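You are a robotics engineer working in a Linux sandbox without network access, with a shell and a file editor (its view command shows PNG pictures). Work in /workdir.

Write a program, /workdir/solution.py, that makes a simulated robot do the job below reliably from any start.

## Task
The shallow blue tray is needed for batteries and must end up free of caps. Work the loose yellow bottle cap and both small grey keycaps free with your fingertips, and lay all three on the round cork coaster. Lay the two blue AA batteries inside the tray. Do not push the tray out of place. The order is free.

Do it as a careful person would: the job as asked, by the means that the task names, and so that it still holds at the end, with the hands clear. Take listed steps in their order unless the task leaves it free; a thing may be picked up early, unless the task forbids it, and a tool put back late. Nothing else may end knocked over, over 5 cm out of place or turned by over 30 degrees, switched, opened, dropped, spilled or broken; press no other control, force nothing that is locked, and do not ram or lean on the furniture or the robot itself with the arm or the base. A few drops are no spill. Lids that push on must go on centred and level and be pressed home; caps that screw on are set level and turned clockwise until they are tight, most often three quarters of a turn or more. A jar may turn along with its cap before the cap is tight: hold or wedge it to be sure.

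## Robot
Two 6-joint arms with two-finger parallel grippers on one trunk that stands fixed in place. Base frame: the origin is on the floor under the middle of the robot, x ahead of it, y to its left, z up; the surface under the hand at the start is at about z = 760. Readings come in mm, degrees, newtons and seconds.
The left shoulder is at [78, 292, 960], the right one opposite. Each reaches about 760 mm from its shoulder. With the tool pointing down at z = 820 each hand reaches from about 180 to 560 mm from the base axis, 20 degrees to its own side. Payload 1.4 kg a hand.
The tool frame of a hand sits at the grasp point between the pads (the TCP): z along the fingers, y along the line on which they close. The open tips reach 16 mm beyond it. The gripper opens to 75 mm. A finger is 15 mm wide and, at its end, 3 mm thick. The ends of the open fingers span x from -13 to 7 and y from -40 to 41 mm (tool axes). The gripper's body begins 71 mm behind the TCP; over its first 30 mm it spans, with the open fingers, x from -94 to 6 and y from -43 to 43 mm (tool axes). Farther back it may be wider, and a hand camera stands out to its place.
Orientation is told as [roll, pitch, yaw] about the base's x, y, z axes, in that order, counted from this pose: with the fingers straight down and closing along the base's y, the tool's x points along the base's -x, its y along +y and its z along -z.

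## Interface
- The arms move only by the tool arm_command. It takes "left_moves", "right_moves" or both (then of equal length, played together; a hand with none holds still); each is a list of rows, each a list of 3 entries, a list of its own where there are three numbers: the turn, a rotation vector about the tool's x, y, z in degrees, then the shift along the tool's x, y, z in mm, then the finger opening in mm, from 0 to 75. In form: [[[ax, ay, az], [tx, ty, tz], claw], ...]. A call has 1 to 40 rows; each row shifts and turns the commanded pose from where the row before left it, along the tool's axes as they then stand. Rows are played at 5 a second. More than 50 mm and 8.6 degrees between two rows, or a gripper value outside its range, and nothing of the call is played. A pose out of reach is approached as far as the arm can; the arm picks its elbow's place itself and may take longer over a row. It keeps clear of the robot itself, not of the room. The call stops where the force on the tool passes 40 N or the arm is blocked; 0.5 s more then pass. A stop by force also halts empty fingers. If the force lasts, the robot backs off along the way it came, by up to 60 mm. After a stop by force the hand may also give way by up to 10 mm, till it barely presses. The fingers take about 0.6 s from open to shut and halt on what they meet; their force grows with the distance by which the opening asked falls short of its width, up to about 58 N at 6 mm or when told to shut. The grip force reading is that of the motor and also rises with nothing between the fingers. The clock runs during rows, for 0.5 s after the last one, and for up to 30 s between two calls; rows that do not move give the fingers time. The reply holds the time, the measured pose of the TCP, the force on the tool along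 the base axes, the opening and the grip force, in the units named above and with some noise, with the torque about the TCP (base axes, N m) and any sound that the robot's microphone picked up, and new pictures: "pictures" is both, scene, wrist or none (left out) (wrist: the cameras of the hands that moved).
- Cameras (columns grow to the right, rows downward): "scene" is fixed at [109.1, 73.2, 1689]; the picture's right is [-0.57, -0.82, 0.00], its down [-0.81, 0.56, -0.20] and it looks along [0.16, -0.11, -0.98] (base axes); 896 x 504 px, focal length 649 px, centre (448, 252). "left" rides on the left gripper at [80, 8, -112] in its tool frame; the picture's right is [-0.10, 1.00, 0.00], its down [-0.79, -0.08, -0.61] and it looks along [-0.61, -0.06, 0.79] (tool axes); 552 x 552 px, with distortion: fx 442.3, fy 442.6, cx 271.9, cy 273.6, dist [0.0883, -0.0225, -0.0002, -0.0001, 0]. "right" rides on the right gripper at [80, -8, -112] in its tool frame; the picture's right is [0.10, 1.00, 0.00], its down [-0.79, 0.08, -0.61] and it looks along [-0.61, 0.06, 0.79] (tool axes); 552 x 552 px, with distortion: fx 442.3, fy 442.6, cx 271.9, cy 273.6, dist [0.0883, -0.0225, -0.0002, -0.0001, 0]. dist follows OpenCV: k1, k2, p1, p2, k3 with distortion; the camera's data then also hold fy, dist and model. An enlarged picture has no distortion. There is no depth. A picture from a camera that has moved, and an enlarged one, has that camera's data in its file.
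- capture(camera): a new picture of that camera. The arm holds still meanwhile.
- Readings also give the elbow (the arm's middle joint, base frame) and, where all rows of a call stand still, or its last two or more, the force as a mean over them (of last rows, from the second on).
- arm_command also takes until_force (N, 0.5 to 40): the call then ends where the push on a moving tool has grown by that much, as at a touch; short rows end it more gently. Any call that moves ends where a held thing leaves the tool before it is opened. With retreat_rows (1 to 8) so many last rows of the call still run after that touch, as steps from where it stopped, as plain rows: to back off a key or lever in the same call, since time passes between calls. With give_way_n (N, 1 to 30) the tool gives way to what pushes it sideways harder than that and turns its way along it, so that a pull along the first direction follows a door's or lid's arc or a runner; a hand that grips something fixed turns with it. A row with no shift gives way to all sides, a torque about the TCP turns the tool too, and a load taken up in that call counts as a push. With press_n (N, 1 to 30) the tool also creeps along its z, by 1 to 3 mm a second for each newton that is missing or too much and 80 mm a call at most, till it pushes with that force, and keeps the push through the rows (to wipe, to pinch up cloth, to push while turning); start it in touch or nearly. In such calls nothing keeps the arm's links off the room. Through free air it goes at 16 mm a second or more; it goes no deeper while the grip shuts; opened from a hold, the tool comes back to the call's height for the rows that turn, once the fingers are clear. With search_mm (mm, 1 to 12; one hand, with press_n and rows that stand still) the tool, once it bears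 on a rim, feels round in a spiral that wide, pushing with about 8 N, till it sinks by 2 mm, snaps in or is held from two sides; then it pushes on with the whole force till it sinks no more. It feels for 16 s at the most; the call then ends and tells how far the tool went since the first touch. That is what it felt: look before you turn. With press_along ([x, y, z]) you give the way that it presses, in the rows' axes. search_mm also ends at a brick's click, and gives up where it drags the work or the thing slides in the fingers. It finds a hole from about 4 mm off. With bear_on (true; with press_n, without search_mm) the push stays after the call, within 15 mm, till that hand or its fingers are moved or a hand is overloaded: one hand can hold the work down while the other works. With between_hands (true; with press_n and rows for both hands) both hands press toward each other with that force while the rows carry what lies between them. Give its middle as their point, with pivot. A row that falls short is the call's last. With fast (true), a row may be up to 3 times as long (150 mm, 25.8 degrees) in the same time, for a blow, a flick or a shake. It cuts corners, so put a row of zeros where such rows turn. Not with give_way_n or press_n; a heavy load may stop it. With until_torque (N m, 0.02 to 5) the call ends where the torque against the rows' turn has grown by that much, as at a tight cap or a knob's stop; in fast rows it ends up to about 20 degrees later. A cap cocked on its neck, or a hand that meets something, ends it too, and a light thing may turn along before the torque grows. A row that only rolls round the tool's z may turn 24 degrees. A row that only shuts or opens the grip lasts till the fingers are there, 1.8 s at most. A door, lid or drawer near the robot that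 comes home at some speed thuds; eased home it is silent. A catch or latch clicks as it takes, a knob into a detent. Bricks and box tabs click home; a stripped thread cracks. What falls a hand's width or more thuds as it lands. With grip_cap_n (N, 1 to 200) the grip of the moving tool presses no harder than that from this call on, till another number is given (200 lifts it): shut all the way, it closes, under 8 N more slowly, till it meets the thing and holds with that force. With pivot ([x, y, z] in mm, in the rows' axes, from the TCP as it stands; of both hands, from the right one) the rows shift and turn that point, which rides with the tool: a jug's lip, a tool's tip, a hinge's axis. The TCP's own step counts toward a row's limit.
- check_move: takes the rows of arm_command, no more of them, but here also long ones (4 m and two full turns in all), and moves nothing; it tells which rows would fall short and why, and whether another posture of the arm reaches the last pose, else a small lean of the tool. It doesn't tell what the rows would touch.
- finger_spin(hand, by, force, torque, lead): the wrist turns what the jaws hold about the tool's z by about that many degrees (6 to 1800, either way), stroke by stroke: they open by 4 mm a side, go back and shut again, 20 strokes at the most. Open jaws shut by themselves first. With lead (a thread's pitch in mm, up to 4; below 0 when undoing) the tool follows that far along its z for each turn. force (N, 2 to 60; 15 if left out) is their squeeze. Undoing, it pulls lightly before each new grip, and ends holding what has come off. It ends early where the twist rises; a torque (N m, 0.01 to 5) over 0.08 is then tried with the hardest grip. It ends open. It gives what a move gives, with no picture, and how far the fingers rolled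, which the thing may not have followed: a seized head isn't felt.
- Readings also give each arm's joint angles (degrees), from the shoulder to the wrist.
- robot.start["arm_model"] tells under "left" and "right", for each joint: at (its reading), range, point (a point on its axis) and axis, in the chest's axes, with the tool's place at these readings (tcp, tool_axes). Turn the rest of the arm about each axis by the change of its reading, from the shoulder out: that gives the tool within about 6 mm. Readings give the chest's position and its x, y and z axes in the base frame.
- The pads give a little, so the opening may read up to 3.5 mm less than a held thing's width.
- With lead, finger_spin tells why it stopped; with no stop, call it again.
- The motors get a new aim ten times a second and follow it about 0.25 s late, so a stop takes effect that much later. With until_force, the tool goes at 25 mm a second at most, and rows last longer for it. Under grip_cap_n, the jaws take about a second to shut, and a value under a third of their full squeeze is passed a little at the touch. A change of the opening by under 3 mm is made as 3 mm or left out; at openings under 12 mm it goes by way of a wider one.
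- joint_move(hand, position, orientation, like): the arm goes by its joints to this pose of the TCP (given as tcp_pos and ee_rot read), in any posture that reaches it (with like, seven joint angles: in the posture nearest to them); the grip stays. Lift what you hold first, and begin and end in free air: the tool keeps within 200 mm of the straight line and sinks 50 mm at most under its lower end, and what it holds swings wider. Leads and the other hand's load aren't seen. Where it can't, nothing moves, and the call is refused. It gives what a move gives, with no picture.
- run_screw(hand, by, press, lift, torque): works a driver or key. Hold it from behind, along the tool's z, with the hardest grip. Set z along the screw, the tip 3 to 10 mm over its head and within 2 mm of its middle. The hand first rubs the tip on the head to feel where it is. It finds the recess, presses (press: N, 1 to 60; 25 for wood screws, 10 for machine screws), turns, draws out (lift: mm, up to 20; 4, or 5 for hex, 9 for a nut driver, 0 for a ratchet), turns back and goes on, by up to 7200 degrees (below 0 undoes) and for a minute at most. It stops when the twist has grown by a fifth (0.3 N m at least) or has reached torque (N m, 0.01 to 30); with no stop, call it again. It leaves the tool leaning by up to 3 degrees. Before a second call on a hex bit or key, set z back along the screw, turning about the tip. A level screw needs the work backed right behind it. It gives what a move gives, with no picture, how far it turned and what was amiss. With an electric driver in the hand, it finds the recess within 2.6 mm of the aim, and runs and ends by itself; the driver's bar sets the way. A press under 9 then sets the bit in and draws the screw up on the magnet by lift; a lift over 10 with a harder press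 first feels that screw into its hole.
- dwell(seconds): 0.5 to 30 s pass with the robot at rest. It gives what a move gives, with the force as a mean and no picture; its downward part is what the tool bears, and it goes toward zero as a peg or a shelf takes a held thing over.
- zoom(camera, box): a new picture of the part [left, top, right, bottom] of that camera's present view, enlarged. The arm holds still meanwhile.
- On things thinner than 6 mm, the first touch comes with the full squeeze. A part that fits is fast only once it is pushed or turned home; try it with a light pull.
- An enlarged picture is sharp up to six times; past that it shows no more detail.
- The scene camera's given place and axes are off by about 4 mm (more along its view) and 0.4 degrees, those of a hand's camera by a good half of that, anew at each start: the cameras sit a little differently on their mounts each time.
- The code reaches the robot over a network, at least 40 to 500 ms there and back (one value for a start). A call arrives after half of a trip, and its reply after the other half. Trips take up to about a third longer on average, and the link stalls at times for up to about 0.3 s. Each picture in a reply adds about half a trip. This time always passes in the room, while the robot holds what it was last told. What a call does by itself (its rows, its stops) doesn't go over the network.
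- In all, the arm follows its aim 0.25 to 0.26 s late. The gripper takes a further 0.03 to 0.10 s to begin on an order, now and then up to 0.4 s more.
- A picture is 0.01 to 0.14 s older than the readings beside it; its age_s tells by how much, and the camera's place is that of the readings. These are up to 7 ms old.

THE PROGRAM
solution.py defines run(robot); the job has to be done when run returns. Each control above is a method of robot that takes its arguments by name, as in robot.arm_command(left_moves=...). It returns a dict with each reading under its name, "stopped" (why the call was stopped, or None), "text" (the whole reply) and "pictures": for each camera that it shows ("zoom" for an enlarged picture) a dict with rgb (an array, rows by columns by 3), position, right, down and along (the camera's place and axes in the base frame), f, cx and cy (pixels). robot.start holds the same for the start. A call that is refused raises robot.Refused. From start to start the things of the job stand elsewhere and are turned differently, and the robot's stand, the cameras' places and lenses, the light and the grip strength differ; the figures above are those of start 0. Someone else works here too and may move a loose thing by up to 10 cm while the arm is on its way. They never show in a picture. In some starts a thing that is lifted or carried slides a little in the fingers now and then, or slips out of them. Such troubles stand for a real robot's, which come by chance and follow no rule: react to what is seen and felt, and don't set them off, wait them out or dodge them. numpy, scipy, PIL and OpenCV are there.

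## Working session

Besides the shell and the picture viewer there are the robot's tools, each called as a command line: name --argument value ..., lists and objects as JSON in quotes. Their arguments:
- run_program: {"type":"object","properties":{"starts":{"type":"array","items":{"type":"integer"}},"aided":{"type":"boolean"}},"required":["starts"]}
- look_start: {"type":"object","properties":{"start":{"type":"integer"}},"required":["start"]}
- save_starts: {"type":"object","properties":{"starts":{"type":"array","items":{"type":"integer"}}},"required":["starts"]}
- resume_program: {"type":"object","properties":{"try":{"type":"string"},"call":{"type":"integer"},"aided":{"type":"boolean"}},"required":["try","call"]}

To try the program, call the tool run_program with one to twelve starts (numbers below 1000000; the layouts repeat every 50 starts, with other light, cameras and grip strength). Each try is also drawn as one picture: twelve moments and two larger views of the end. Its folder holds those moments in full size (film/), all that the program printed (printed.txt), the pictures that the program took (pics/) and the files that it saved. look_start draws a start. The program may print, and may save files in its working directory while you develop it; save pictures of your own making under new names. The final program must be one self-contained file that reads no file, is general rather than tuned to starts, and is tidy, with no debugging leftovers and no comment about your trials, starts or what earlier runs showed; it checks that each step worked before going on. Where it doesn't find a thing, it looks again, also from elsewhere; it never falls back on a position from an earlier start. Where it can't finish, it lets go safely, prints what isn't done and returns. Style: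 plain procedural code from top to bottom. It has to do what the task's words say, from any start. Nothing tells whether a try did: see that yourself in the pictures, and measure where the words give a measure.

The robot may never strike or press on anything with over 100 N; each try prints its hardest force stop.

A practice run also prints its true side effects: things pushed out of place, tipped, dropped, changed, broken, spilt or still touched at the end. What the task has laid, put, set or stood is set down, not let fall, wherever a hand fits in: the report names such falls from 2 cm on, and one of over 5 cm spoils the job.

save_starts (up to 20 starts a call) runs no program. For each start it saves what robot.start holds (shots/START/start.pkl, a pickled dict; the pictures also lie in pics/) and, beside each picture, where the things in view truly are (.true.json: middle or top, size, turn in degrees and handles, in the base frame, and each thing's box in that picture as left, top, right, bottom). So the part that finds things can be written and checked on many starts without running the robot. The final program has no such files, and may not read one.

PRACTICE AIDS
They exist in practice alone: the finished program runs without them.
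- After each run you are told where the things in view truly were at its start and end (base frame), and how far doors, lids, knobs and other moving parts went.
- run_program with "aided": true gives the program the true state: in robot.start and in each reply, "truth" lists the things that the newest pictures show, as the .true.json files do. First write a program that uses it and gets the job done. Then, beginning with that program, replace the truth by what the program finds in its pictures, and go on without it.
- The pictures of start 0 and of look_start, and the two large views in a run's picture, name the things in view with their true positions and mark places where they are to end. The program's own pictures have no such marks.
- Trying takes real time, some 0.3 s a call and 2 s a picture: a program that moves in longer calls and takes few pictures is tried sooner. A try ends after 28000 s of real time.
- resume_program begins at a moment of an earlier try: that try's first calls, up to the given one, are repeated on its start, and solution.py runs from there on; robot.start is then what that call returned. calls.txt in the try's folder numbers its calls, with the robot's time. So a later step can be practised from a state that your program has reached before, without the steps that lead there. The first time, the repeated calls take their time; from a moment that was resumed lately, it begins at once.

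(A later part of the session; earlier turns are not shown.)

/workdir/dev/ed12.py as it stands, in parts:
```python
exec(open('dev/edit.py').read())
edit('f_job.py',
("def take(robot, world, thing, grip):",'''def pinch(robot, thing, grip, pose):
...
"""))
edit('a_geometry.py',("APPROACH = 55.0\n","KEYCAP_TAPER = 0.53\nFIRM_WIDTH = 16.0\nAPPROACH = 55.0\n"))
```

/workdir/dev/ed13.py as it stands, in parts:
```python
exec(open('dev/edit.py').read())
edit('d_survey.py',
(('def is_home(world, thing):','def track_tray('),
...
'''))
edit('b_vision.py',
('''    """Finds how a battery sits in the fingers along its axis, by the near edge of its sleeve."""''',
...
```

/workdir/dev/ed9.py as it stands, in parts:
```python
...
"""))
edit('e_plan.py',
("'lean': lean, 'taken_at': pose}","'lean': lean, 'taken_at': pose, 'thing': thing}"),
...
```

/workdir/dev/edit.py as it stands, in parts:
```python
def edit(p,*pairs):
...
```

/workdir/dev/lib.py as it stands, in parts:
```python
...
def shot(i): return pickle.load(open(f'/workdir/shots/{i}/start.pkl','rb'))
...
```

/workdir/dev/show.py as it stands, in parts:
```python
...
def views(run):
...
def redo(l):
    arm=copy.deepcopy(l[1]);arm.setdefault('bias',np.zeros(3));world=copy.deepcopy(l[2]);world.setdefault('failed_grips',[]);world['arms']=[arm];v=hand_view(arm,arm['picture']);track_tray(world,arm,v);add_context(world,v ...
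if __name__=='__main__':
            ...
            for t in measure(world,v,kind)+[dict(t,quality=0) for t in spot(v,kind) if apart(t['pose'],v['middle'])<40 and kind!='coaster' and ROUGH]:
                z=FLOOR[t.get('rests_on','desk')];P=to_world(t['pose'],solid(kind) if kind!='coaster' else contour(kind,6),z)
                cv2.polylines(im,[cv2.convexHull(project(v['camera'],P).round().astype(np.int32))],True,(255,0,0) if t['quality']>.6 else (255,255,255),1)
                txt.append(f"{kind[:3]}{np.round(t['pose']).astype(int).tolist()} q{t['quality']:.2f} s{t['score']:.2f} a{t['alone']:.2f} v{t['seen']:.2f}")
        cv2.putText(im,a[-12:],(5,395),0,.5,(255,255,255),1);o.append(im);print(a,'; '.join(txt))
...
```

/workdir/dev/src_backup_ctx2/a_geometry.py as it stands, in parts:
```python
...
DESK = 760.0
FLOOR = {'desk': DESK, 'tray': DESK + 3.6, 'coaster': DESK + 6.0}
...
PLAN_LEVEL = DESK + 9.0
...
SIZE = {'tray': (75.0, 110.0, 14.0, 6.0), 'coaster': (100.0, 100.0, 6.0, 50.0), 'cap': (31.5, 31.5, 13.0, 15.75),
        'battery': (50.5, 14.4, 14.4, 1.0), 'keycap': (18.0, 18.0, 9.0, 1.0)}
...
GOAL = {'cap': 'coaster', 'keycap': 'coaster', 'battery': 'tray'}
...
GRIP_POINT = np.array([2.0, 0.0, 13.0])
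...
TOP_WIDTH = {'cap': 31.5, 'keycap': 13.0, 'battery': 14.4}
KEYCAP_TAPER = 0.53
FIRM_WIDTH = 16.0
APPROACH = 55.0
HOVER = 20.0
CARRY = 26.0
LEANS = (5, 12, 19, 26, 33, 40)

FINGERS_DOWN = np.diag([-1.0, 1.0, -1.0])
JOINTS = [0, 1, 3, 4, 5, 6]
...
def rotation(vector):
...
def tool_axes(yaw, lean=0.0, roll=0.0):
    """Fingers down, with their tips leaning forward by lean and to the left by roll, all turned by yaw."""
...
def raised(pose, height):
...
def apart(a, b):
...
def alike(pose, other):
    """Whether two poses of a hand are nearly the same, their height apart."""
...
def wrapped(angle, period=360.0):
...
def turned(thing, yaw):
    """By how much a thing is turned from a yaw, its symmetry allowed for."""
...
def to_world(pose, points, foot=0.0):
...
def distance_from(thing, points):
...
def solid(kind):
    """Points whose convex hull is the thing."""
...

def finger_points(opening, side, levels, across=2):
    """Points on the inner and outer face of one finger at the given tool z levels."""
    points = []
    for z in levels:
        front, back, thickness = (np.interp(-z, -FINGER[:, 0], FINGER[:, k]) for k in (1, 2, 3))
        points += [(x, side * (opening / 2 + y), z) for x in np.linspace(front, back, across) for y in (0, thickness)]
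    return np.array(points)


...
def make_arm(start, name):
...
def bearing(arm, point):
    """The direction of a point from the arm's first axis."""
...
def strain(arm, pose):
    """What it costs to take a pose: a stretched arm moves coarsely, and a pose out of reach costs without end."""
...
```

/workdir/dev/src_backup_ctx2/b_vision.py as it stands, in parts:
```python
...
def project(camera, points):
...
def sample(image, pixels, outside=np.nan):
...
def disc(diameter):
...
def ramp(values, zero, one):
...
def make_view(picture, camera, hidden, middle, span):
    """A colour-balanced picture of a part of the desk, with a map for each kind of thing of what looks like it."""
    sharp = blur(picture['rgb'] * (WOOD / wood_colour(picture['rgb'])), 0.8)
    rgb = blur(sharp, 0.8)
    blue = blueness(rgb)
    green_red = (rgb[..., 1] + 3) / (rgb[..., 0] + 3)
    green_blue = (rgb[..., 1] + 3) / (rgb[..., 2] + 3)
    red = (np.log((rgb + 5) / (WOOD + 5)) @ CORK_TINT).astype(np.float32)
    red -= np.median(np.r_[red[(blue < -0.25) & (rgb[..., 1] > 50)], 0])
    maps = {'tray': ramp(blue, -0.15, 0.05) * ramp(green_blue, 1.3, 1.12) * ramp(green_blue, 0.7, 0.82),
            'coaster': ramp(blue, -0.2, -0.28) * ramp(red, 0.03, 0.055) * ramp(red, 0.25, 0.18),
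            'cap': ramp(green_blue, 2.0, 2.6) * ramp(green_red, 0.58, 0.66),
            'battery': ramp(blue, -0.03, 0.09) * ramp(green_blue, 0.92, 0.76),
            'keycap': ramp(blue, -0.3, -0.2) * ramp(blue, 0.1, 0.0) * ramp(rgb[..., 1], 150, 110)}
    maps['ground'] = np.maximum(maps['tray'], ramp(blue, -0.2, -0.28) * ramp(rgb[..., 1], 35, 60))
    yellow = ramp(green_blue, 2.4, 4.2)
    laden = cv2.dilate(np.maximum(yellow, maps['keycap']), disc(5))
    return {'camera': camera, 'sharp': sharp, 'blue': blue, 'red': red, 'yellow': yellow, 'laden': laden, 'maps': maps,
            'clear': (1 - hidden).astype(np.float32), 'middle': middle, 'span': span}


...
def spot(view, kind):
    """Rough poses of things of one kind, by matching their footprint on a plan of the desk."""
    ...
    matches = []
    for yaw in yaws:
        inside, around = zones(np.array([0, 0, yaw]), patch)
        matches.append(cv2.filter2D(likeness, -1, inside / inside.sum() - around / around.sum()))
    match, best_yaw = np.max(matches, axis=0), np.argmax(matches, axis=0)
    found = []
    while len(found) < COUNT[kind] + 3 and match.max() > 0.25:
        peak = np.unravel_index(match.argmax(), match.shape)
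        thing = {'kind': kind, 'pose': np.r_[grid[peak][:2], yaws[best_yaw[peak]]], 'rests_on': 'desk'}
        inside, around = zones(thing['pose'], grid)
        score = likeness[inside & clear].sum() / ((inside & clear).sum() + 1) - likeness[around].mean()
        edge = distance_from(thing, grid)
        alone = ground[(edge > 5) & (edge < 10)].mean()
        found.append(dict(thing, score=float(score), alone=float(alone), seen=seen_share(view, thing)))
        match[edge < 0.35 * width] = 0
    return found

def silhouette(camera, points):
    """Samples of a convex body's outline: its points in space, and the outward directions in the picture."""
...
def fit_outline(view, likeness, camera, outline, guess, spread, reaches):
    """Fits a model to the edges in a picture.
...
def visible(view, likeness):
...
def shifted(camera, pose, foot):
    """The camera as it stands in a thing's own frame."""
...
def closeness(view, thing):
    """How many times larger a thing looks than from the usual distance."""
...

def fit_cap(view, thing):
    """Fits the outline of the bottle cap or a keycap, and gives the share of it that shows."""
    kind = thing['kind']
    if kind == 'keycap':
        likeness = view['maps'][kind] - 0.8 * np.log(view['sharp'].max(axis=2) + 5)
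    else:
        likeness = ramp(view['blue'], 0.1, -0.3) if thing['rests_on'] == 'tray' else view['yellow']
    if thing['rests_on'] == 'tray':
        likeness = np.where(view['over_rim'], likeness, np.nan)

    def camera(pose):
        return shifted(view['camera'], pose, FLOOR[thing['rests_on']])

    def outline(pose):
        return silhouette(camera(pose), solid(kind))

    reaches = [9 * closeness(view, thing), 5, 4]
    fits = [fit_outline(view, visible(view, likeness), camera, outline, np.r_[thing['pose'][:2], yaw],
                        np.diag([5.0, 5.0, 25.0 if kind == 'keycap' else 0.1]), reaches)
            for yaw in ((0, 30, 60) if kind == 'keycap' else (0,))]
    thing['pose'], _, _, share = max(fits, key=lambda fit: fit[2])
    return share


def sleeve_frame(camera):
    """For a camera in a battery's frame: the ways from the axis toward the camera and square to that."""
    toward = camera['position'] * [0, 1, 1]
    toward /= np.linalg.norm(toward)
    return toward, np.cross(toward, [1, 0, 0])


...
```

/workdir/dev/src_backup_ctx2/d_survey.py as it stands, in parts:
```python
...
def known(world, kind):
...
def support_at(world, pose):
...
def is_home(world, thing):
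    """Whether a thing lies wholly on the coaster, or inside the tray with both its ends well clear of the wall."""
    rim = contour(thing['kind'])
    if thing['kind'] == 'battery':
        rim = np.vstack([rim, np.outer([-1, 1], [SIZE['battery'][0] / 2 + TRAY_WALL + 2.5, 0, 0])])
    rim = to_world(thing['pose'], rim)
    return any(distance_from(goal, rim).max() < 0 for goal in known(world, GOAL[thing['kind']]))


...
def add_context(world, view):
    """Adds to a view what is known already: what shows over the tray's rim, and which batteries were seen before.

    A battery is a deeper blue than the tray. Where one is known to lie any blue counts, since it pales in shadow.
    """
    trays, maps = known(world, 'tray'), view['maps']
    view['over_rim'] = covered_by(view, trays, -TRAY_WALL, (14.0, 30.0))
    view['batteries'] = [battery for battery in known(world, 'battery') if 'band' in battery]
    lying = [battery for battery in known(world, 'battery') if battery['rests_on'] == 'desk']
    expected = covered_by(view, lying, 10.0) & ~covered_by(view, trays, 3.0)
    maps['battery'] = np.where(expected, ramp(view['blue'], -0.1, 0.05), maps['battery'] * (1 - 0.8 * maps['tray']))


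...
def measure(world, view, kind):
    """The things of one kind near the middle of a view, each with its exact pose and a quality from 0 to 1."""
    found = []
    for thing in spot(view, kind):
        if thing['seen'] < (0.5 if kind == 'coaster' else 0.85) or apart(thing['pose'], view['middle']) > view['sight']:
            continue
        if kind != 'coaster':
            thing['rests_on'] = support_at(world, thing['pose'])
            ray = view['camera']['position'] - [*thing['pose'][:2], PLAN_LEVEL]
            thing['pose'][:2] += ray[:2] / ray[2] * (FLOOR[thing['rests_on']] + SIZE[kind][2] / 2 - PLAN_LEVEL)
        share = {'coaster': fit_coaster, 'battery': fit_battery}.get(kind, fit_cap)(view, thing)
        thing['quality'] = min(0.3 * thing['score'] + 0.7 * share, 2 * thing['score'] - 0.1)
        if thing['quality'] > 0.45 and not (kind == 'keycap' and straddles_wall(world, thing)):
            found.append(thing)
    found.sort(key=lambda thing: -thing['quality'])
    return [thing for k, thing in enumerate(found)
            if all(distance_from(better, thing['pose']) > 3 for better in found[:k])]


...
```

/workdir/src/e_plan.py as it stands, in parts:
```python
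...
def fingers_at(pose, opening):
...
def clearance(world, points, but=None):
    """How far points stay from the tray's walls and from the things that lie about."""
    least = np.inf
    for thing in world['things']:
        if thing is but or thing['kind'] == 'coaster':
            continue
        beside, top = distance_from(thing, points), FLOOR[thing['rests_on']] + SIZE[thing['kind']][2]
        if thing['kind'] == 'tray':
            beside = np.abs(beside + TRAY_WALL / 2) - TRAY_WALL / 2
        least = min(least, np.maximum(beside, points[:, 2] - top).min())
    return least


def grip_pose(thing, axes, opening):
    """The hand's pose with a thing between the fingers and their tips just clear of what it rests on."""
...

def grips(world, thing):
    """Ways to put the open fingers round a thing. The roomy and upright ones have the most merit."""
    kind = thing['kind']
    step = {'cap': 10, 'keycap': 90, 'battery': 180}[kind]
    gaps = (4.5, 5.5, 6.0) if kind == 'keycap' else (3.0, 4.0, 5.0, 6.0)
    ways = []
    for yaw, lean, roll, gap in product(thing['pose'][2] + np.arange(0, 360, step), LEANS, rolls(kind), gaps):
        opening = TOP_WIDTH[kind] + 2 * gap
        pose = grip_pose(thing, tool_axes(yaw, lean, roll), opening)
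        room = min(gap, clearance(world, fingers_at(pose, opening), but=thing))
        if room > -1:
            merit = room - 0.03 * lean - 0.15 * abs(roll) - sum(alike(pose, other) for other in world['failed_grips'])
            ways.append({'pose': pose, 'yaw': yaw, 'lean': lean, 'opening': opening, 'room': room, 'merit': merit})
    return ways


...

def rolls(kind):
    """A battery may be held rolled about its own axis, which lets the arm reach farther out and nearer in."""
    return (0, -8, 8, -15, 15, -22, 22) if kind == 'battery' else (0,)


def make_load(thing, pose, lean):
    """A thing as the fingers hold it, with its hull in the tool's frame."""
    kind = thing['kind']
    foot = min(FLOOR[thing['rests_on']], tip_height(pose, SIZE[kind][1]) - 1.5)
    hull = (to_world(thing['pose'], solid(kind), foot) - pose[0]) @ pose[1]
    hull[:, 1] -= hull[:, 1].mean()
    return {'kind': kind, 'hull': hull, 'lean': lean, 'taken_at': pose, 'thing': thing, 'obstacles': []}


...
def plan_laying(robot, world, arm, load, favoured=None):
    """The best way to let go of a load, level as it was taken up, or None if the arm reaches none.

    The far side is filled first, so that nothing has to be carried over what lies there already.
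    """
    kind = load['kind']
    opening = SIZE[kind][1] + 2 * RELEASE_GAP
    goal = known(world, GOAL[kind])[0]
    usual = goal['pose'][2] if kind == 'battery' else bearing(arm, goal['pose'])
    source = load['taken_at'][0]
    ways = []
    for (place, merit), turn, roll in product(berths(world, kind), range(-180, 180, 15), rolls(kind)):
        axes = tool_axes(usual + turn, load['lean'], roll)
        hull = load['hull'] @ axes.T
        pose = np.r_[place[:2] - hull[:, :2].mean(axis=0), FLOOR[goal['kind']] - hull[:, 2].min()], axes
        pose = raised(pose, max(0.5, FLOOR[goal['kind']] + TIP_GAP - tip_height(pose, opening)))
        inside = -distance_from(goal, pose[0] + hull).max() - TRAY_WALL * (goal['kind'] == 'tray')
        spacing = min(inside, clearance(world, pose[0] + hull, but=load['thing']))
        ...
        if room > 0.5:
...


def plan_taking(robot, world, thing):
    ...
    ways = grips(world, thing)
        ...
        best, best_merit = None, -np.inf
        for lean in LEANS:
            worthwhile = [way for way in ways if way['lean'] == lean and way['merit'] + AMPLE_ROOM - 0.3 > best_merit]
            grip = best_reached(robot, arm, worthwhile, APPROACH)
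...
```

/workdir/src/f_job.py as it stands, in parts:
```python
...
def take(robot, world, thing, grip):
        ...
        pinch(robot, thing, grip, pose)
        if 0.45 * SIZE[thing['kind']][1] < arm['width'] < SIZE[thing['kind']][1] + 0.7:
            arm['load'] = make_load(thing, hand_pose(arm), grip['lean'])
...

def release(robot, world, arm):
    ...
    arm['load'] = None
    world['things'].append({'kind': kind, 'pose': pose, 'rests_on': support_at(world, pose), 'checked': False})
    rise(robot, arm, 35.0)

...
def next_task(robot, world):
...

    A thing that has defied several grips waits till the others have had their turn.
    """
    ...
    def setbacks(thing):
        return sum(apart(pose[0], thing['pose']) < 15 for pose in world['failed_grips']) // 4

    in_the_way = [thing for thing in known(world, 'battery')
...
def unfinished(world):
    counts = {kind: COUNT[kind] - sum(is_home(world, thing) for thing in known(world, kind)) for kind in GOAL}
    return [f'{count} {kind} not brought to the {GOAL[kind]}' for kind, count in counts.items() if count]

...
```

View /workdir/dev/v.png

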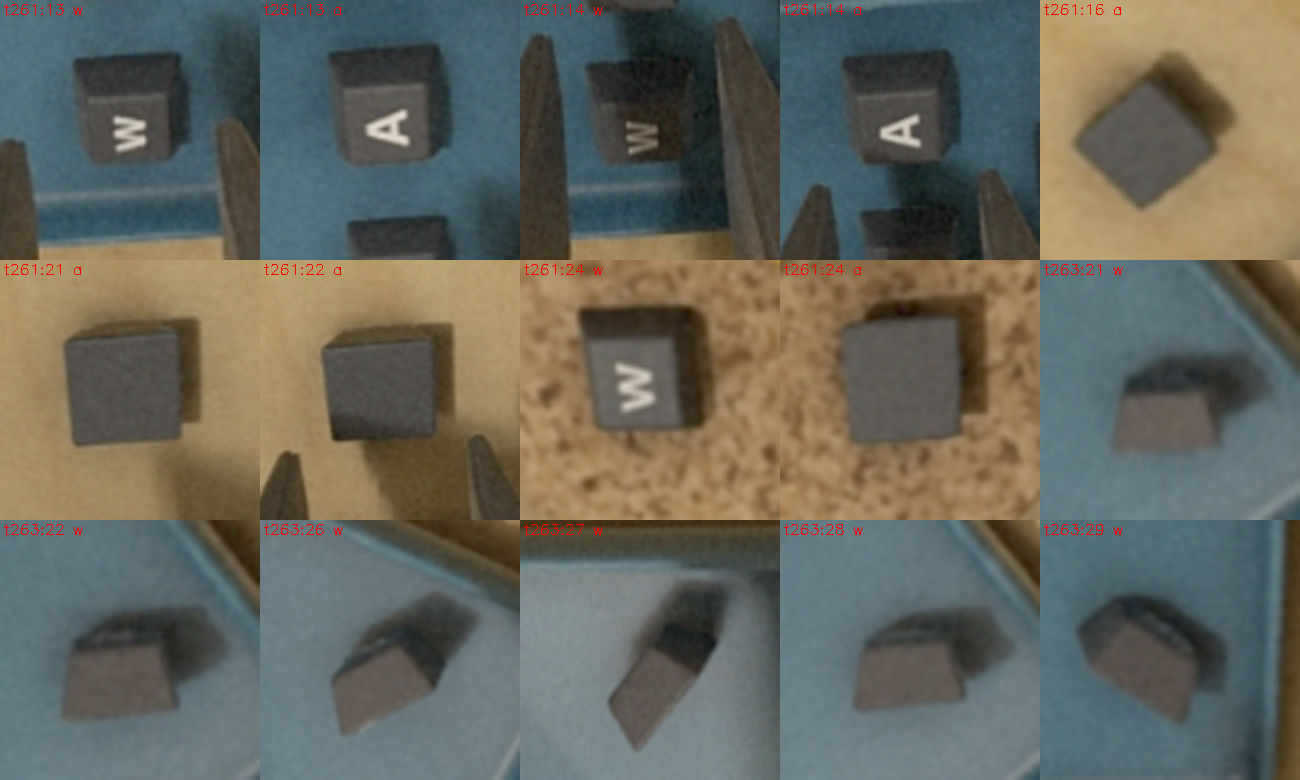

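```bash
cd /workdir && export OMP_NUM_THREADS=1 OPENBLAS_NUM_THREADS=1; nproc; python - <<'E'
exec(open('dev/show.py').read().split("if __name__")[0])
for run,k in(('031_start261',13),('031_start261',22),('031_start263',26)):
    for t in views(run)[k][3]:
        if 'keycap' in t['name']: print(t)
E
du -sh runs; df -h /workdir | tail -1; ls runs | cut -c1-3 | uniq -c | tr '\n' ' '
```

```text
1
{'name': 'spare w keycap', 'centre': [465.0, 28.0, 768.0], 'size': [18.0, 18.0, 9.0], 'yaw': 180.0, 'tilt': 0, 'foot_top_z': [764.0, 773.0]}
{'name': 'spare a keycap', 'centre': [435.0, 28.0, 768.0], 'size': [18.0, 18.0, 9.0], 'yaw': 180.0, 'tilt': 0, 'foot_top_z': [764.0, 773.0]}
{'name': 'spare w keycap', 'centre': [315.0, 70.0, 770.0], 'size': [18.0, 18.0, 9.0], 'yaw': 139.0, 'tilt': 0, 'foot_top_z': [766.0, 775.0]}
{'name': 'spare a keycap', 'centre': [375.0, 18.0, 764.0], 'size': [18.0, 18.0, 9.0], 'yaw': 174.0, 'tilt': 180, 'foot_top_z': [760.0, 769.0]}
{'name': 'spare w keycap', 'centre': [405.0, 35.0, 771.0], 'size': [18.0, 18.0, 9.0], 'yaw': -127.0, 'tilt': 106, 'foot_top_z': [762.0, 781.0]}
{'name': 'spare a keycap', 'centre': [271.0, 154.0, 770.0], 'size': [18.0, 18.0, 9.0], 'yaw': 153.0, 'tilt': 0, 'foot_top_z': [766.0, 775.0]}
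8.2G	runs
/dev/vda        252G   11G   71G  13% /
      1 004       2 005       1 006       1 007       1 008       2 009       3 010       4 011       1 012       1 013       6 014       8 015      10 016       1 017       1 018       4 019       5 020       8 021       6 022      10 023       4 024       5 025      10 026       8 027       8 028       1 029       6 030       8 031       1 9a       1 9b 
```

View /workdir/start0/pics/000_scene.png

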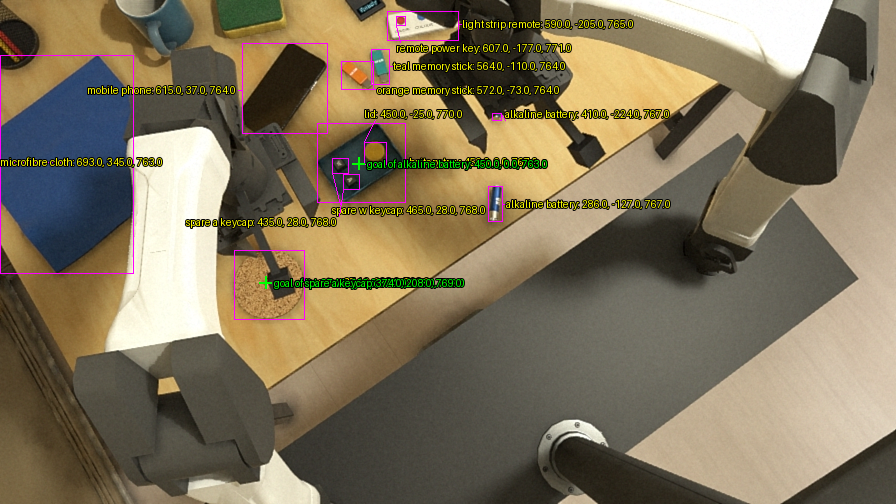

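```bash
cd /workdir && export OMP_NUM_THREADS=1 OPENBLAS_NUM_THREADS=1; cat > dev/tiltx.py <<'E'
exec(open('dev/show.py').read().split("if __name__")[0])
def body(tilt):
    p=solid('keycap')@rotation([0,tilt,0]).T
    return p-[0,0,p[:,2].min()]
def feats(view,thing):
    likeness = view['maps']['keycap'] - 0.8 * np.log(view['sharp'].max(axis=2) + 5)
    if thing['rests_on']=='tray': likeness=np.where(view['over_rim'],likeness,np.nan)
    lk=visible(view,likeness)
    cam=lambda pose: shifted(view['camera'],pose,FLOOR[thing['rests_on']])
    out={}
    for tilt,yaws in((0,(0,30,60)),(180,(0,30,60)),(105.5,range(0,360,45))):
        h=body(tilt);fs=[]
        for yaw in yaws:
            g=to_world([*thing['pose'][:2],yaw],-h.mean(axis=0))[:2]
            fs.append(fit_outline(view,lk,cam,lambda p:silhouette(cam(p),h),np.r_[g,yaw],np.diag([5.,5.,25.]),[9*closeness(view,thing),5,4]))
        f=max(fs,key=lambda f:f[2]);out[tilt]=(f[0],f[2],f[3])
    s=np.arange(-6,6.1,.5);g=np.stack(np.meshgrid(s,s,[9.]),-1)[:,:,0]
    face=np.log(sample(view['sharp'].min(axis=2),project(cam(out[0][0]),g),0.)+10)
    out['face']=face
    return out
R=[]
for run in [r.split('/')[-1] for a in sys.argv[2:] for r in sorted(glob.glob('runs/'+a))]:
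    for k,l in enumerate(views(run)):
        T=[t for t in l[3] or [] if 'keycap' in t['name'] and 'centre' in t and t['centre'][2]<776]
        if not T or not l[1]['gauged'] or (k>45 and k%4): continue
        arm,world,v=redo(l)
        for th in spot(v,'keycap'):
            t=min(T,key=lambda t:apart(t['centre'],th['pose']))
            if th['seen']<.85 or apart(th['pose'],v['middle'])>v['sight'] or apart(t['centre'],th['pose'])>14: continue
            th['rests_on']=support_at(world,th['pose']);ray=v['camera']['position']-[*th['pose'][:2],PLAN_LEVEL]
            th['pose'][:2]+=ray[:2]/ray[2]*(FLOOR[th['rests_on']]+4.5-PLAN_LEVEL)
            R.append(dict(feats(v,th),run=run,k=k,tilt=t['tilt'],yaw=t['yaw'],score=th['score'],alone=th['alone'],on=th['rests_on'],d=np.linalg.norm(ray),ob=np.degrees(np.arccos(ray[2]/np.linalg.norm(ray)))))
pickle.dump(R,open(sys.argv[1],'wb'));print(len(R))
E
time python dev/tiltx.py dev/tilt1.pkl '031*' '030*'
```

```text
369
real	3m44.329s
user	3m38.375s
sys	0m2.354s
```

```bash
cd /workdir && export OMP_NUM_THREADS=1 OPENBLAS_NUM_THREADS=1; cat > dev/tilty.py <<'E'
exec(open('dev/lib.py').read())
R=[r for f in sys.argv[1:] for r in pickle.load(open(f,'rb'))]
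def letter(r):
    f=r['face'].astype(np.float32);top=f-cv2.morphologyEx(f,cv2.MORPH_OPEN,disc(19),borderType=cv2.BORDER_REPLICATE)
    return np.percentile(top[5:-5,5:-5],90)
U=[r for r in R if r['tilt']<10]
print('upright',len(U),'letter pct',np.percentile([letter(r) for r in U],[0,1,3,10,50]))
def row(r): return f"{r['run'][-3:]}:{r['k']} t{r['tilt']} y{r['yaw']:.0f} {r['on'][:2]} d{r['d']:.0f} ob{r['ob']:.0f} s{r['score']:.2f} a{r['alone']:.2f} L{letter(r):.2f} "+' '.join(f"{r[t][1]}/{r[t][2]:.2f}" for t in(0,180,105.5))+f" {wrapped(r[105.5][0][2]):.0f}"
for r in sorted(U,key=letter)[:12]: print(row(r))
print('share margin',np.percentile([r[0][2]-max(r[180][2],r[105.5][2]) for r in U],[0,1,3,10,50]))
for r in sorted(U,key=lambda r:r[0][2]-max(r[180][2],r[105.5][2]))[:6]: print(row(r))
print('tipped')
for r in [r for r in R if r['tilt']>=10][:70]: print(row(r))
E
python dev/tilty.py dev/tilt1.pkl
```

```text
upright 280 letter pct [0.17 0.36 0.52 0.82 0.98]
262:6 t0 y180 tr d230 ob28 s0.49 a0.63 L0.17 10/0.38 20/0.56 15/0.43 173
257:16 t0 y179 tr d363 ob36 s0.62 a0.83 L0.25 7/0.58 9/0.82 8/0.62 74
257:12 t0 y179 tr d174 ob49 s0.60 a0.60 L0.30 7/0.64 0/0.00 0/0.00 0
257:15 t0 y179 tr d322 ob33 s0.65 a0.87 L0.38 8/0.67 8/0.73 10/0.71 135
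252:10 t0 y180 tr d138 ob24 s0.55 a0.71 L0.39 51/0.64 38/0.46 30/0.41 10
257:36 t0 y179 tr d312 ob37 s0.44 a0.93 L0.40 9/0.28 11/0.61 15/0.47 129
257:43 t0 y179 tr d405 ob42 s0.62 a0.88 L0.44 8/0.67 9/0.41 13/0.81 89
257:38 t0 y179 tr d322 ob34 s0.65 a0.83 L0.49 11/0.79 9/0.56 11/0.61 73
257:14 t0 y179 tr d275 ob26 s0.62 a0.65 L0.51 9/0.64 10/0.56 15/0.44 142
257:39 t0 y179 tr d362 ob36 s0.63 a0.83 L0.55 7/0.64 9/0.90 8/0.57 84
253:11 t0 y180 tr d142 ob17 s0.59 a0.68 L0.64 55/0.71 39/0.48 35/0.47 178
259:9 t0 y180 tr d148 ob17 s0.51 a0.63 L0.65 53/0.71 38/0.49 35/0.48 -92
share margin [-0.78 -0.24 -0.16 -0.06  0.09]
257:18 t0 y179 tr d407 ob42 s0.62 a0.87 L0.85 0/0.00 0/0.00 7/0.78 59
257:36 t0 y179 tr d312 ob37 s0.44 a0.93 L0.40 9/0.28 11/0.61 15/0.47 129
257:39 t0 y179 tr d362 ob36 s0.63 a0.83 L0.55 7/0.64 9/0.90 8/0.57 84
257:16 t0 y179 tr d363 ob36 s0.62 a0.83 L0.25 7/0.58 9/0.82 8/0.62 74
257:20 t0 y180 tr d424 ob45 s0.74 a0.96 L0.81 18/0.82 22/1.00 18/0.78 82
255:72 t7 y-132 de d151 ob24 s0.55 a0.92 L1.17 37/0.52 52/0.69 40/0.57 49
tipped
261:16 t180 y174 de d341 ob31 s0.87 a1.00 L0.06 26/0.96 28/1.00 19/0.70 -4
261:20 t180 y174 de d295 ob32 s0.88 a1.00 L0.07 28/0.93 30/1.00 20/0.67 -4
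261:21 t180 y174 de d198 ob26 s0.87 a1.00 L0.09 40/0.85 46/0.92 39/0.81 -4
261:22 t180 y174 de d167 ob32 s0.82 a0.82 L0.10 28/0.53 43/0.80 39/0.72 -5
261:24 t180 y141 co d261 ob17 s0.80 a1.00 L0.06 33/0.82 35/0.88 21/0.54 -40
261:33 t180 y141 co d267 ob26 s0.80 a0.99 L0.06 26/0.70 29/0.78 32/0.86 -45
263:20 t106 y-127 tr d219 ob55 s0.68 a0.99 L0.04 21/0.50 27/0.64 20/0.47 -32
263:21 t106 y-127 tr d340 ob31 s0.56 a1.00 L0.05 14/0.52 16/0.59 18/0.75 143
263:22 t106 y-127 tr d281 ob25 s0.61 a0.96 L0.06 16/0.44 18/0.47 21/0.68 142
263:23 t106 y-127 tr d299 ob27 s0.58 a0.98 L0.05 15/0.47 16/0.48 19/0.68 142
263:25 t106 y-127 tr d380 ob36 s0.54 a1.00 L0.04 19/0.79 17/0.71 18/0.75 -41
263:26 t106 y-127 tr d196 ob27 s0.59 a0.99 L0.12 19/0.40 16/0.32 28/0.68 142
263:28 t106 y-127 tr d257 ob22 s0.60 a0.95 L0.14 15/0.38 16/0.40 22/0.67 143
263:29 t106 y-127 tr d256 ob33 s0.57 a1.00 L0.08 21/0.54 21/0.53 28/0.76 141
263:30 t106 y-127 tr d306 ob25 s0.58 a0.99 L0.05 17/0.52 17/0.50 19/0.68 141
263:31 t106 y-127 tr d283 ob25 s0.57 a1.00 L0.06 17/0.46 18/0.50 20/0.67 142
263:32 t106 y-127 tr d299 ob27 s0.63 a0.99 L0.06 15/0.47 17/0.52 20/0.71 143
263:34 t106 y-127 tr d288 ob30 s0.52 a1.00 L0.04 14/0.38 14/0.39 36/1.00 143
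263:35 t106 y-127 tr d344 ob31 s0.56 a1.00 L0.06 16/0.53 17/0.55 19/0.70 143
263:36 t106 y-127 tr d383 ob37 s0.54 a1.00 L0.04 17/0.71 17/0.74 18/0.75 -42
263:38 t106 y-127 tr d381 ob39 s0.51 a1.00 L0.07 15/0.54 13/0.45 27/1.00 145
263:39 t106 y-127 tr d415 ob42 s0.64 a0.99 L0.07 15/0.68 14/0.64 22/1.00 138
263:60 t106 y-126 tr d312 ob32 s0.50 a1.00 L0.07 13/0.41 14/0.41 31/1.00 143
263:64 t106 y-126 tr d322 ob33 s0.60 a0.99 L0.07 12/0.40 14/0.47 27/1.00 143
263:68 t106 y-126 tr d382 ob39 s0.51 a0.99 L0.10 17/0.61 11/0.39 25/1.00 145
263:72 t106 y-126 tr d257 ob23 s0.57 a0.97 L0.07 16/0.42 16/0.41 21/0.64 143
263:80 t106 y-104 tr d257 ob22 s0.49 a0.75 L0.05 17/0.50 17/0.52 21/0.62 167
263:92 t106 y-104 tr d382 ob36 s0.62 a0.81 L0.11 14/0.61 11/0.65 13/0.76 -174
263:116 t106 y-104 tr d313 ob34 s0.59 a0.77 L0.09 22/0.69 17/0.53 21/0.72 158
252:19 t106 y102 de d201 ob52 s0.50 a0.75 L0.07 25/0.56 14/0.33 18/0.41 -165
252:20 t106 y102 de d330 ob29 s0.41 a1.00 L0.05 20/0.69 14/0.48 20/0.80 100
252:21 t106 y102 de d278 ob20 s0.41 a1.00 L0.03 17/0.47 17/0.45 31/0.97 101
252:24 t106 y102 de d359 ob34 s0.39 a1.00 L0.07 17/0.63 12/0.48 18/0.72 -118
252:25 t106 y102 de d332 ob29 s0.45 a1.00 L0.03 17/0.53 16/0.48 20/0.69 100
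252:28 t106 y102 de d386 ob37 s0.47 a0.99 L0.04 19/0.83 20/0.83 24/1.00 102
252:29 t106 y102 de d199 ob32 s0.56 a1.00 L0.18 24/0.46 19/0.37 45/0.92 102
252:30 t106 y102 de d174 ob38 s0.54 a0.99 L0.21 19/0.33 16/0.29 47/0.87 102
252:33 t106 y102 de d256 ob24 s0.41 a1.00 L0.05 20/0.53 17/0.45 27/0.82 101
252:35 t106 y102 de d193 ob29 s0.35 a0.97 L0.23 21/0.44 18/0.39 24/0.57 102
252:36 t106 y102 de d254 ob23 s0.41 a1.00 L0.04 18/0.45 20/0.51 30/0.88 102
252:37 t106 y102 de d253 ob33 s0.42 a1.00 L0.03 17/0.45 13/0.33 35/0.95 101
252:38 t106 y102 de d300 ob25 s0.43 a1.00 L0.05 20/0.59 17/0.50 27/0.90 102
252:41 t106 y102 de d332 ob29 s0.44 a1.00 L0.06 23/0.70 23/0.70 23/0.79 101
252:42 t106 y102 de d367 ob34 s0.39 a1.00 L0.06 20/0.80 11/0.46 17/0.68 -115
252:43 t106 y102 de d364 ob38 s0.71 a1.00 L0.05 26/0.84 28/0.88 32/1.00 102
252:44 t106 y102 de d189 ob27 s0.41 a1.00 L0.04 19/0.40 17/0.34 44/0.94 101
252:45 t106 y102 de d254 ob24 s0.42 a1.00 L0.04 19/0.49 15/0.39 29/0.88 101
252:48 t106 y102 de d253 ob34 s0.42 a1.00 L0.03 18/0.46 12/0.32 34/0.92 102
252:56 t106 y102 de d186 ob33 s0.42 a1.00 L0.04 17/0.33 17/0.34 42/0.88 101
252:60 t106 y102 de d254 ob33 s0.42 a1.00 L0.04 14/0.38 12/0.32 35/0.95 102
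252:68 t106 y102 de d186 ob38 s0.42 a0.99 L0.05 20/0.39 17/0.33 29/0.60 109
252:76 t106 y102 de d278 ob19 s0.41 a1.00 L0.03 16/0.42 17/0.45 31/0.97 102
252:80 t106 y102 de d365 ob34 s0.39 a1.00 L0.06 18/0.75 19/0.76 17/0.77 102
252:88 t106 y102 de d189 ob29 s0.40 a1.00 L0.04 16/0.33 15/0.31 43/0.93 101
252:92 t106 y102 de d182 ob51 s0.43 a0.93 L0.03 19/0.37 19/0.36 17/0.33 26
252:96 t106 y102 de d190 ob28 s0.43 a1.00 L0.10 25/0.52 16/0.33 43/0.93 102
252:100 t106 y102 de d253 ob23 s0.42 a1.00 L0.04 19/0.47 17/0.42 32/0.94 102
252:108 t106 y102 de d331 ob28 s0.44 a1.00 L0.03 17/0.53 22/0.63 21/0.75 102
252:112 t106 y102 de d254 ob24 s0.42 a1.00 L0.03 19/0.50 18/0.47 30/0.88 102
252:116 t106 y102 de d253 ob23 s0.41 a1.00 L0.04 20/0.50 19/0.47 30/0.88 102
252:120 t106 y102 de d254 ob23 s0.41 a1.00 L0.05 20/0.50 18/0.45 29/0.85 102
254:37 t180 y-128 co d245 ob17 s0.79 a1.00 L0.02 42/0.93 45/0.98 28/0.62 -41
255:140 t180 y56 co d163 ob35 s0.73 a0.67 L0.12 33/0.49 39/0.56 41/0.59 57
255:144 t175 y-24 tr d202 ob42 s0.83 a0.97 L0.12 31/0.63 42/0.84 29/0.58 31
255:144 t180 y56 co d175 ob32 s0.73 a0.75 L0.10 33/0.52 53/0.80 42/0.66 65
255:148 t175 y-24 tr d204 ob43 s0.80 a0.98 L0.16 27/0.56 43/0.90 33/0.65 68
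255:148 t180 y56 co d176 ob31 s0.74 a0.75 L0.09 37/0.60 53/0.83 40/0.65 58
255:152 t175 y-24 tr d203 ob43 s0.79 a0.98 L0.13 27/0.55 43/0.86 33/0.65 71
255:152 t180 y56 co d174 ob31 s0.74 a0.75 L0.11 44/0.69 55/0.85 40/0.62 56
255:156 t175 y-24 tr d202 ob43 s0.81 a0.97 L0.10 32/0.64 46/0.92 34/0.68 32
```

```bash
cd /workdir && export OMP_NUM_THREADS=1 OPENBLAS_NUM_THREADS=1; python - <<'E'
exec(open('dev/lib.py').read())
s=shot(0);A=[make_arm(s,n) for n in('left','right')];print(A[0]['range'].tolist())
for P in((280,90),(280,200),(300,290),(380,200),(380,290),(475,210),(475,290),(430,100),(400,0),(450,30),(500,-30),(500,70)):
  for lean in(-28,40):
    o=[]
    for arm in A:
        r=''
        for t in range(-180,180,15):
            ax=tool_axes(bearing(arm,P)+t,lean);p=np.array([*P,770.])-ax@GRIP_POINT
            c=max(strain(arm,(p,ax)),strain(arm,raised((p,ax),55)));r+='.' if c==np.inf else str(int(c))
        o.append(r[:12]+'|'+r[12:])
    print(P,lean,*o)
E
```

```text
[[-148.0, 173.0], [-88.0, 118.0], [2.0, 175.0], [-88.0, 88.0], [2.0, 178.0], [-118.0, 118.0]]
(280, 90) -28 ....000000..|...000000... ....000.....|......000...
(280, 90) 40 .......00000|000000...... ......000000|0000000.....
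(280, 200) -28 ...000000000|0000000000.. ............|............
(280, 200) 40 .......000..|...000...... ........0000|00000.......
(300, 290) -28 ...000000000|0000000000.. ............|............
(300, 290) 40 .......000..|...000...... ...........1|11..........
(380, 200) -28 ....00000...|....00000... ............|............
(380, 200) 40 ......000000|0000000..... .........000|0000........
(380, 290) -28 ....00000...|....00000... ............|............
(380, 290) 40 .......00000|000000...... ............|............
(475, 210) -28 ....000.....|......000... ............|............
(475, 210) 40 ......000000|0000000..... ............|............
(475, 290) -28 ....000.....|......000... ............|............
(475, 290) 40 ......000000|0000000..... ............|............
(430, 100) -28 ....000.....|......000... ............|............
(430, 100) 40 ......000000|0000000..... ........0000|00000.......
(400, 0) -28 ....000.....|......000... ....000.....|......000...
(400, 0) 40 ......000000|0000000..... ......000000|0000000.....
(450, 30) -28 ....000.....|......000... .....0......|.......0....
(450, 30) 40 .......00000|000000...... .......00000|000000......
(500, -30) -28 ............|............ .....0......|.......0....
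(500, -30) 40 ........0000|00000....... .......00000|000000......
(500, 70) -28 .....0......|.......0.... ............|............
(500, 70) 40 .......00000|000000...... ........1000|00001.......
```

```bash
cd /workdir && export OMP_NUM_THREADS=1 OPENBLAS_NUM_THREADS=1; python - <<'E'
exec(open('dev/edit.py').read())
edit('a_geometry.py',
('''FIRM_WIDTH = 16.0
''','''FIRM_WIDTH = 16.0
ON_SIDE, UPSIDE_DOWN = 105.5, 180.0
'''),
('''LEANS = (5, 12, 19, 26, 33, 40)
''','''LEANS = (5, 12, 19, 26, 33, 40)
RIGHTING_LEANS = ((-28, 40), (-21, 40), (40, -28), (33, -28))
'''),
('''def finger_points(''','''@lru_cache(maxsize=16)
def tipped_solid(kind, tilt):
    """The same for a thing that is tipped over, with its top toward its x, as a keycap may be after a fall."""
    points = solid(kind) @ rotation([0, tilt, 0]).T
    return points - [0, 0, points[:, 2].min()]


def body(thing):
    return tipped_solid(thing['kind'], thing['tilt'])


def top_of(thing):
    """The direction in which a thing's top faces."""
    return (rotation([0, 0, thing['pose'][2]]) @ rotation([0, thing['tilt'], 0]))[:, 2]


def finger_points('''))
edit('b_vision.py',
('''yaws[best_yaw[peak]]], 'rests_on': 'desk'}''','''yaws[best_yaw[peak]]], 'tilt': 0.0, 'rests_on': 'desk'}'''),
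(('def fit_cap(view, thing):','def sleeve_frame('),'''def fit_body(view, thing, tilt, yaw):
    """Fits the outline of the bottle cap or a keycap in one posture. Gives pose and tilt, hits and their share."""
    kind, hull = thing['kind'], tipped_solid(thing['kind'], tilt)
    if kind == 'keycap':
        likeness = view['dark']
    else:
        likeness = ramp(view['blue'], 0.1, -0.3) if thing['rests_on'] == 'tray' else view['yellow']
    if thing['rests_on'] == 'tray':
        likeness = np.where(view['over_rim'], likeness, np.nan)

    def camera(pose):
        return shifted(view['camera'], pose, FLOOR[thing['rests_on']])

    def outline(pose):
        return silhouette(camera(pose), hull)

    guess = np.r_[thing['pose'][:2], yaw]
    middle, ray = (hull.min(axis=0) + hull.max(axis=0)) / 2, camera(guess)['position']
    guess[:2] = to_world(guess, ray / ray[2] * (middle[2] - SIZE[kind][2] / 2) - middle)[:2]
    spread = np.diag([5.0, 5.0, 25.0 if kind == 'keycap' else 0.1])
    pose, _, hits, share = fit_outline(view, visible(view, likeness), camera, outline, guess, spread,
                                       [9 * closeness(view, thing), 5, 4])
    return {'pose': pose, 'tilt': tilt}, hits, share


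def fit_cap(view, thing):
    """Fits the bottle cap's outline, and gives the share of it that shows."""
    posture, _, share = fit_body(view, thing, 0.0, 0.0)
    thing.update(posture)
    return share


def shows_letter(view, keycap):
    """Whether there is a light mark where an upright keycap has its top."""
    steps = np.arange(-6, 6.1, 0.5)
    face = np.stack(np.meshgrid(steps, steps, [SIZE['keycap'][2]]), axis=-1)[:, :, 0]
    pixels = project(view['camera'], to_world(keycap['pose'], face, FLOOR[keycap['rests_on']]))
    light = np.log(sample(view['sharp'], pixels, 0.0).min(axis=2) + 10)
    marks = cv2.morphologyEx(light, cv2.MORPH_TOPHAT, disc(19), borderType=cv2.BORDER_REPLICATE)
    return np.percentile(marks[5:-5, 5:-5], 90) > 0.25


def fit_keycap(view, thing):
    """Fits a keycap's outline, and gives the share of it that shows.

    One that shows no letter from above may lie on its side or upside down. In a slanting view it lies as it did before.
    """
    posture, _, share = max((fit_body(view, thing, 0.0, yaw) for yaw in (0, 30, 60)), key=lambda fit: fit[1])
    before = [(other['tilt'], other['pose'][2]) for other in view['keycaps']
              if other['tilt'] and apart(other['pose'], thing['pose']) < 15]
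    position = view['camera']['position']
    if apart(position, thing['pose']) > position[2] - DESK:
        if before:
            posture, _, share = fit_body(view, thing, *before[0])
    elif thing['score'] > 0.3 and not shows_letter(view, dict(thing, **posture)):
        least = share
        for tilt, yaw in [*before, *product([UPSIDE_DOWN], (0, 30, 60)), *product([ON_SIDE], range(0, 360, 45))]:
            fit = fit_body(view, thing, tilt, yaw)
            merit = fit[2] + 0.1 * ((tilt, yaw) in before)
            if fit[1] > 17 and merit > max(least, 0.6):
                (posture, _, share), least = fit, merit
    thing.update(posture)
    return share


'''),
('''    return {'camera': camera, 'sharp': sharp, 'blue': blue, 'red': red, 'yellow': yellow, 'laden': laden, 'maps': maps,
            'clear': (1 - hidden).astype(np.float32), 'middle': middle, 'span': span}''',
'''    dark = maps['keycap'] - 0.8 * np.log(sharp.max(axis=2) + 5)
    return {'camera': camera, 'sharp': sharp, 'blue': blue, 'red': red, 'yellow': yellow, 'laden': laden, 'dark': dark,
            'maps': maps, 'clear': (1 - hidden).astype(np.float32), 'middle': middle, 'span': span}'''))
edit('d_survey.py',
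('''    """Whether a thing lies wholly on the coaster, or inside the tray with both its ends well clear of the wall."""''',
'''    """Whether a thing lies upright and wholly on the coaster, or in the tray with both its ends clear of the wall."""'''),
('''    return any(distance_from(goal, rim).max() < 0 for goal in known(world, GOAL[thing['kind']]))''',
'''    return not thing['tilt'] and any(distance_from(goal, rim).max() < 0 for goal in known(world, GOAL[thing['kind']]))'''),
('''what shows over the tray's rim, and which batteries were seen before.''','''what shows over the tray's rim, and which things were seen before.'''),
('''    view['batteries'] = [''','''    view['keycaps'] = known(world, 'keycap')
    view['batteries'] = ['''),
('''{'coaster': fit_coaster, 'battery': fit_battery}.get(kind, fit_cap)(view, thing)''',
'''{'coaster': fit_coaster, 'battery': fit_battery, 'cap': fit_cap, 'keycap': fit_keycap}[kind](view, thing)'''))
edit('e_plan.py',
('''FLOOR[thing['rests_on']] + SIZE[thing['kind']][2]
''','''FLOOR[thing['rests_on']] + body(thing)[:, 2].max()
'''),
(('def grips(world, thing):','def rolls('),'''def leans_for(thing, yaw):
    """The hand's leans for taking and for laying a thing, with the angle by which that turns a tipped one upright."""
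    leans = [(lean, lean, 0.0) for lean in LEANS]
    for lean, last_lean in RIGHTING_LEANS if thing['tilt'] else ():
        top = tool_axes(yaw, last_lean) @ tool_axes(yaw, lean).T @ top_of(thing)
        righted = thing['tilt'] - np.degrees(np.arccos(top[2]))
        if righted > 55:
            leans.append((lean, last_lean, righted))
    return leans


def grips(world, thing):
    """Ways to put the open fingers round a thing. Roomy and upright ones have merit, and those that right it most."""
    kind = thing['kind']
    yaws = thing['pose'][2] + np.arange(0, 360, {'cap': 10, 'keycap': 90, 'battery': 180}[kind])
    gaps = (4.5, 5.5, 6.0) if kind == 'keycap' else (3.0, 4.0, 5.0, 6.0)
    ways = []
    for yaw, roll, gap in product(yaws, rolls(kind), gaps):
        opening = (SIZE[kind][1] if thing['tilt'] else TOP_WIDTH[kind]) + 2 * gap
        for lean, last_lean, righted in leans_for(thing, yaw):
            pose = grip_pose(thing, tool_axes(yaw, lean, roll), opening)
            room = min(gap, clearance(world, fingers_at(pose, opening), but=thing))
            if room > -1:
                merit = room - 0.03 * abs(lean) - 0.15 * abs(roll) + 0.1 * righted
                merit -= 3.0 * abs(top_of(thing) @ pose[1][:, 1])
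                merit -= sum(alike(pose, other) for other in world['failed_grips'])
                ways.append({'pose': pose, 'yaw': yaw, 'lean': last_lean, 'opening': opening, 'room': room,
                             'top': top_of(thing), 'merit': merit})
    return ways


def adjusted(world, thing, grip):
    """A grip's pose for where the thing now lies, or None if that calls for a new plan."""
    pose = grip_pose(thing, grip['pose'][1], grip['opening'])
    roomy = clearance(world, fingers_at(pose, grip['opening']), but=thing) > min(grip['room'], 4.0) - 1.5
    as_planned = turned(thing, grip['yaw']) < 7 and top_of(thing) @ grip['top'] > 0.9
    return pose if roomy and as_planned and apart(pose[0], grip['pose'][0]) < 22 else None


'''),
('''    """A thing as the fingers hold it, with its hull in the tool's frame."""''','''    """A thing as the fingers hold it, with its hull in the tool's frame and the lean with which it is to be laid."""'''),
('''to_world(thing['pose'], solid(kind), foot)''','''to_world(thing['pose'], body(thing), foot)'''),
('''    """The best way to let go of a load, level as it was taken up, or None if the arm reaches none.

    The far side is filled first, so that nothing has to be carried over what lies there already.
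''','''    """The best way to let go of a load, or None if the arm reaches none.

    The far side is filled first, so that nothing has to be carried over what lies there already. A tipped keycap is
    laid crosswise to the arm, since the hand can lean to both sides of it there.
'''),
('''else bearing(arm, goal['pose'])
''','''else bearing(arm, goal['pose']) + 90 * bool(load['thing']['tilt'])
'''),
('''        for lean in LEANS:
            worthwhile''','''        for lean in sorted({way['lean'] for way in ways}):
            worthwhile'''))
edit('f_job.py',
('''        if 0.45 * SIZE''','''        if 0.4 * SIZE'''),
('''    world['things'].append({'kind': kind, 'pose': pose, 'rests_on': support_at(world, pose), 'checked': False})
''','''    thing = {'kind': kind, 'pose': pose, 'tilt': 0.0, 'rests_on': support_at(world, pose), 'checked': False}
    world['things'].append(thing)
'''),
('''    A thing that has defied several grips waits till the others have had their turn.''',
'''    A thing that has defied several grips, or only lies badly on the coaster, waits till the others have had their turn.'''),
('''        return sum(apart(pose[0], thing['pose']) < 15 for pose in world['failed_grips']) // 4
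''','''        failures = sum(apart(pose[0], thing['pose']) < 15 for pose in world['failed_grips'])
        return failures // 4 + (thing['rests_on'] == 'coaster')
'''),
('''not brought to the {GOAL[kind]}''','''not laid properly on the {GOAL[kind]}'''))
E
awk 'length>120{print FILENAME": "$0}' src/*.py
sed -i "s/world\['arms'\]=\[arm\];/world['arms']=[arm];[t.setdefault('tilt',0.) for t in world['things']];/" dev/show.py
sed -i "s/P=to_world(t\['pose'\],solid(kind) if/P=to_world(t['pose'],body(t) if/; s/ q{t\['quality'\]:.2f}/{'T%d'%t['tilt'] if t['tilt'] else ''} q{t['quality']:.2f}/" dev/show.py
python dev/show.py 031_start263:{20,22,26,27,29,122,124} 031_start261:{21,33}
```

```text
src/d_survey.py:         share = {'coaster': fit_coaster, 'battery': fit_battery, 'cap': fit_cap, 'keycap': fit_keycap}[kind](view, thing)
031_start263:20 key[411, 30, 45] q0.55 s0.68 a0.99 v1.00
031_start263:22 key[409, 29, 140]T105 q0.68 s0.61 a0.96 v1.00; key[569, -41, 32] q0.50 s0.31 a0.61 v1.00
031_start263:26 key[409, 28, 142]T105 q0.65 s0.59 a0.99 v1.00
031_start263:27 
031_start263:29 key[409, 28, 141]T105 q0.70 s0.57 a1.00 v1.00
031_start263:122 key[616, -166, -3] q0.68 s0.48 a0.81 v1.00; key[616, -135, 1] q0.60 s0.49 a0.81 v1.00
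031_start263:124 key[614, -136, 0] q0.58 s0.49 a0.76 v1.00; key[614, -168, 89] q0.54 s0.50 a0.76 v1.00
031_start261:21 bat[411, -99, -42] q0.81 s0.74 a1.00 v1.00; key[373, 17, -5]T180 q0.91 s0.87 a1.00 v1.00
031_start261:33 coa[324, 88, 0] q0.95 s0.92 a0.88 v1.00; bat[448, 16, 1] q0.72 s0.58 a0.99 v1.00; cap[313, 111, 0] q0.72 s0.93 a0.96 v1.00; key[341, 96, 315]T105 q0.83 s0.80 a0.99 v1.00; key[312, 68, 48] q0.74 s0.59 a1.00 v1.00
```

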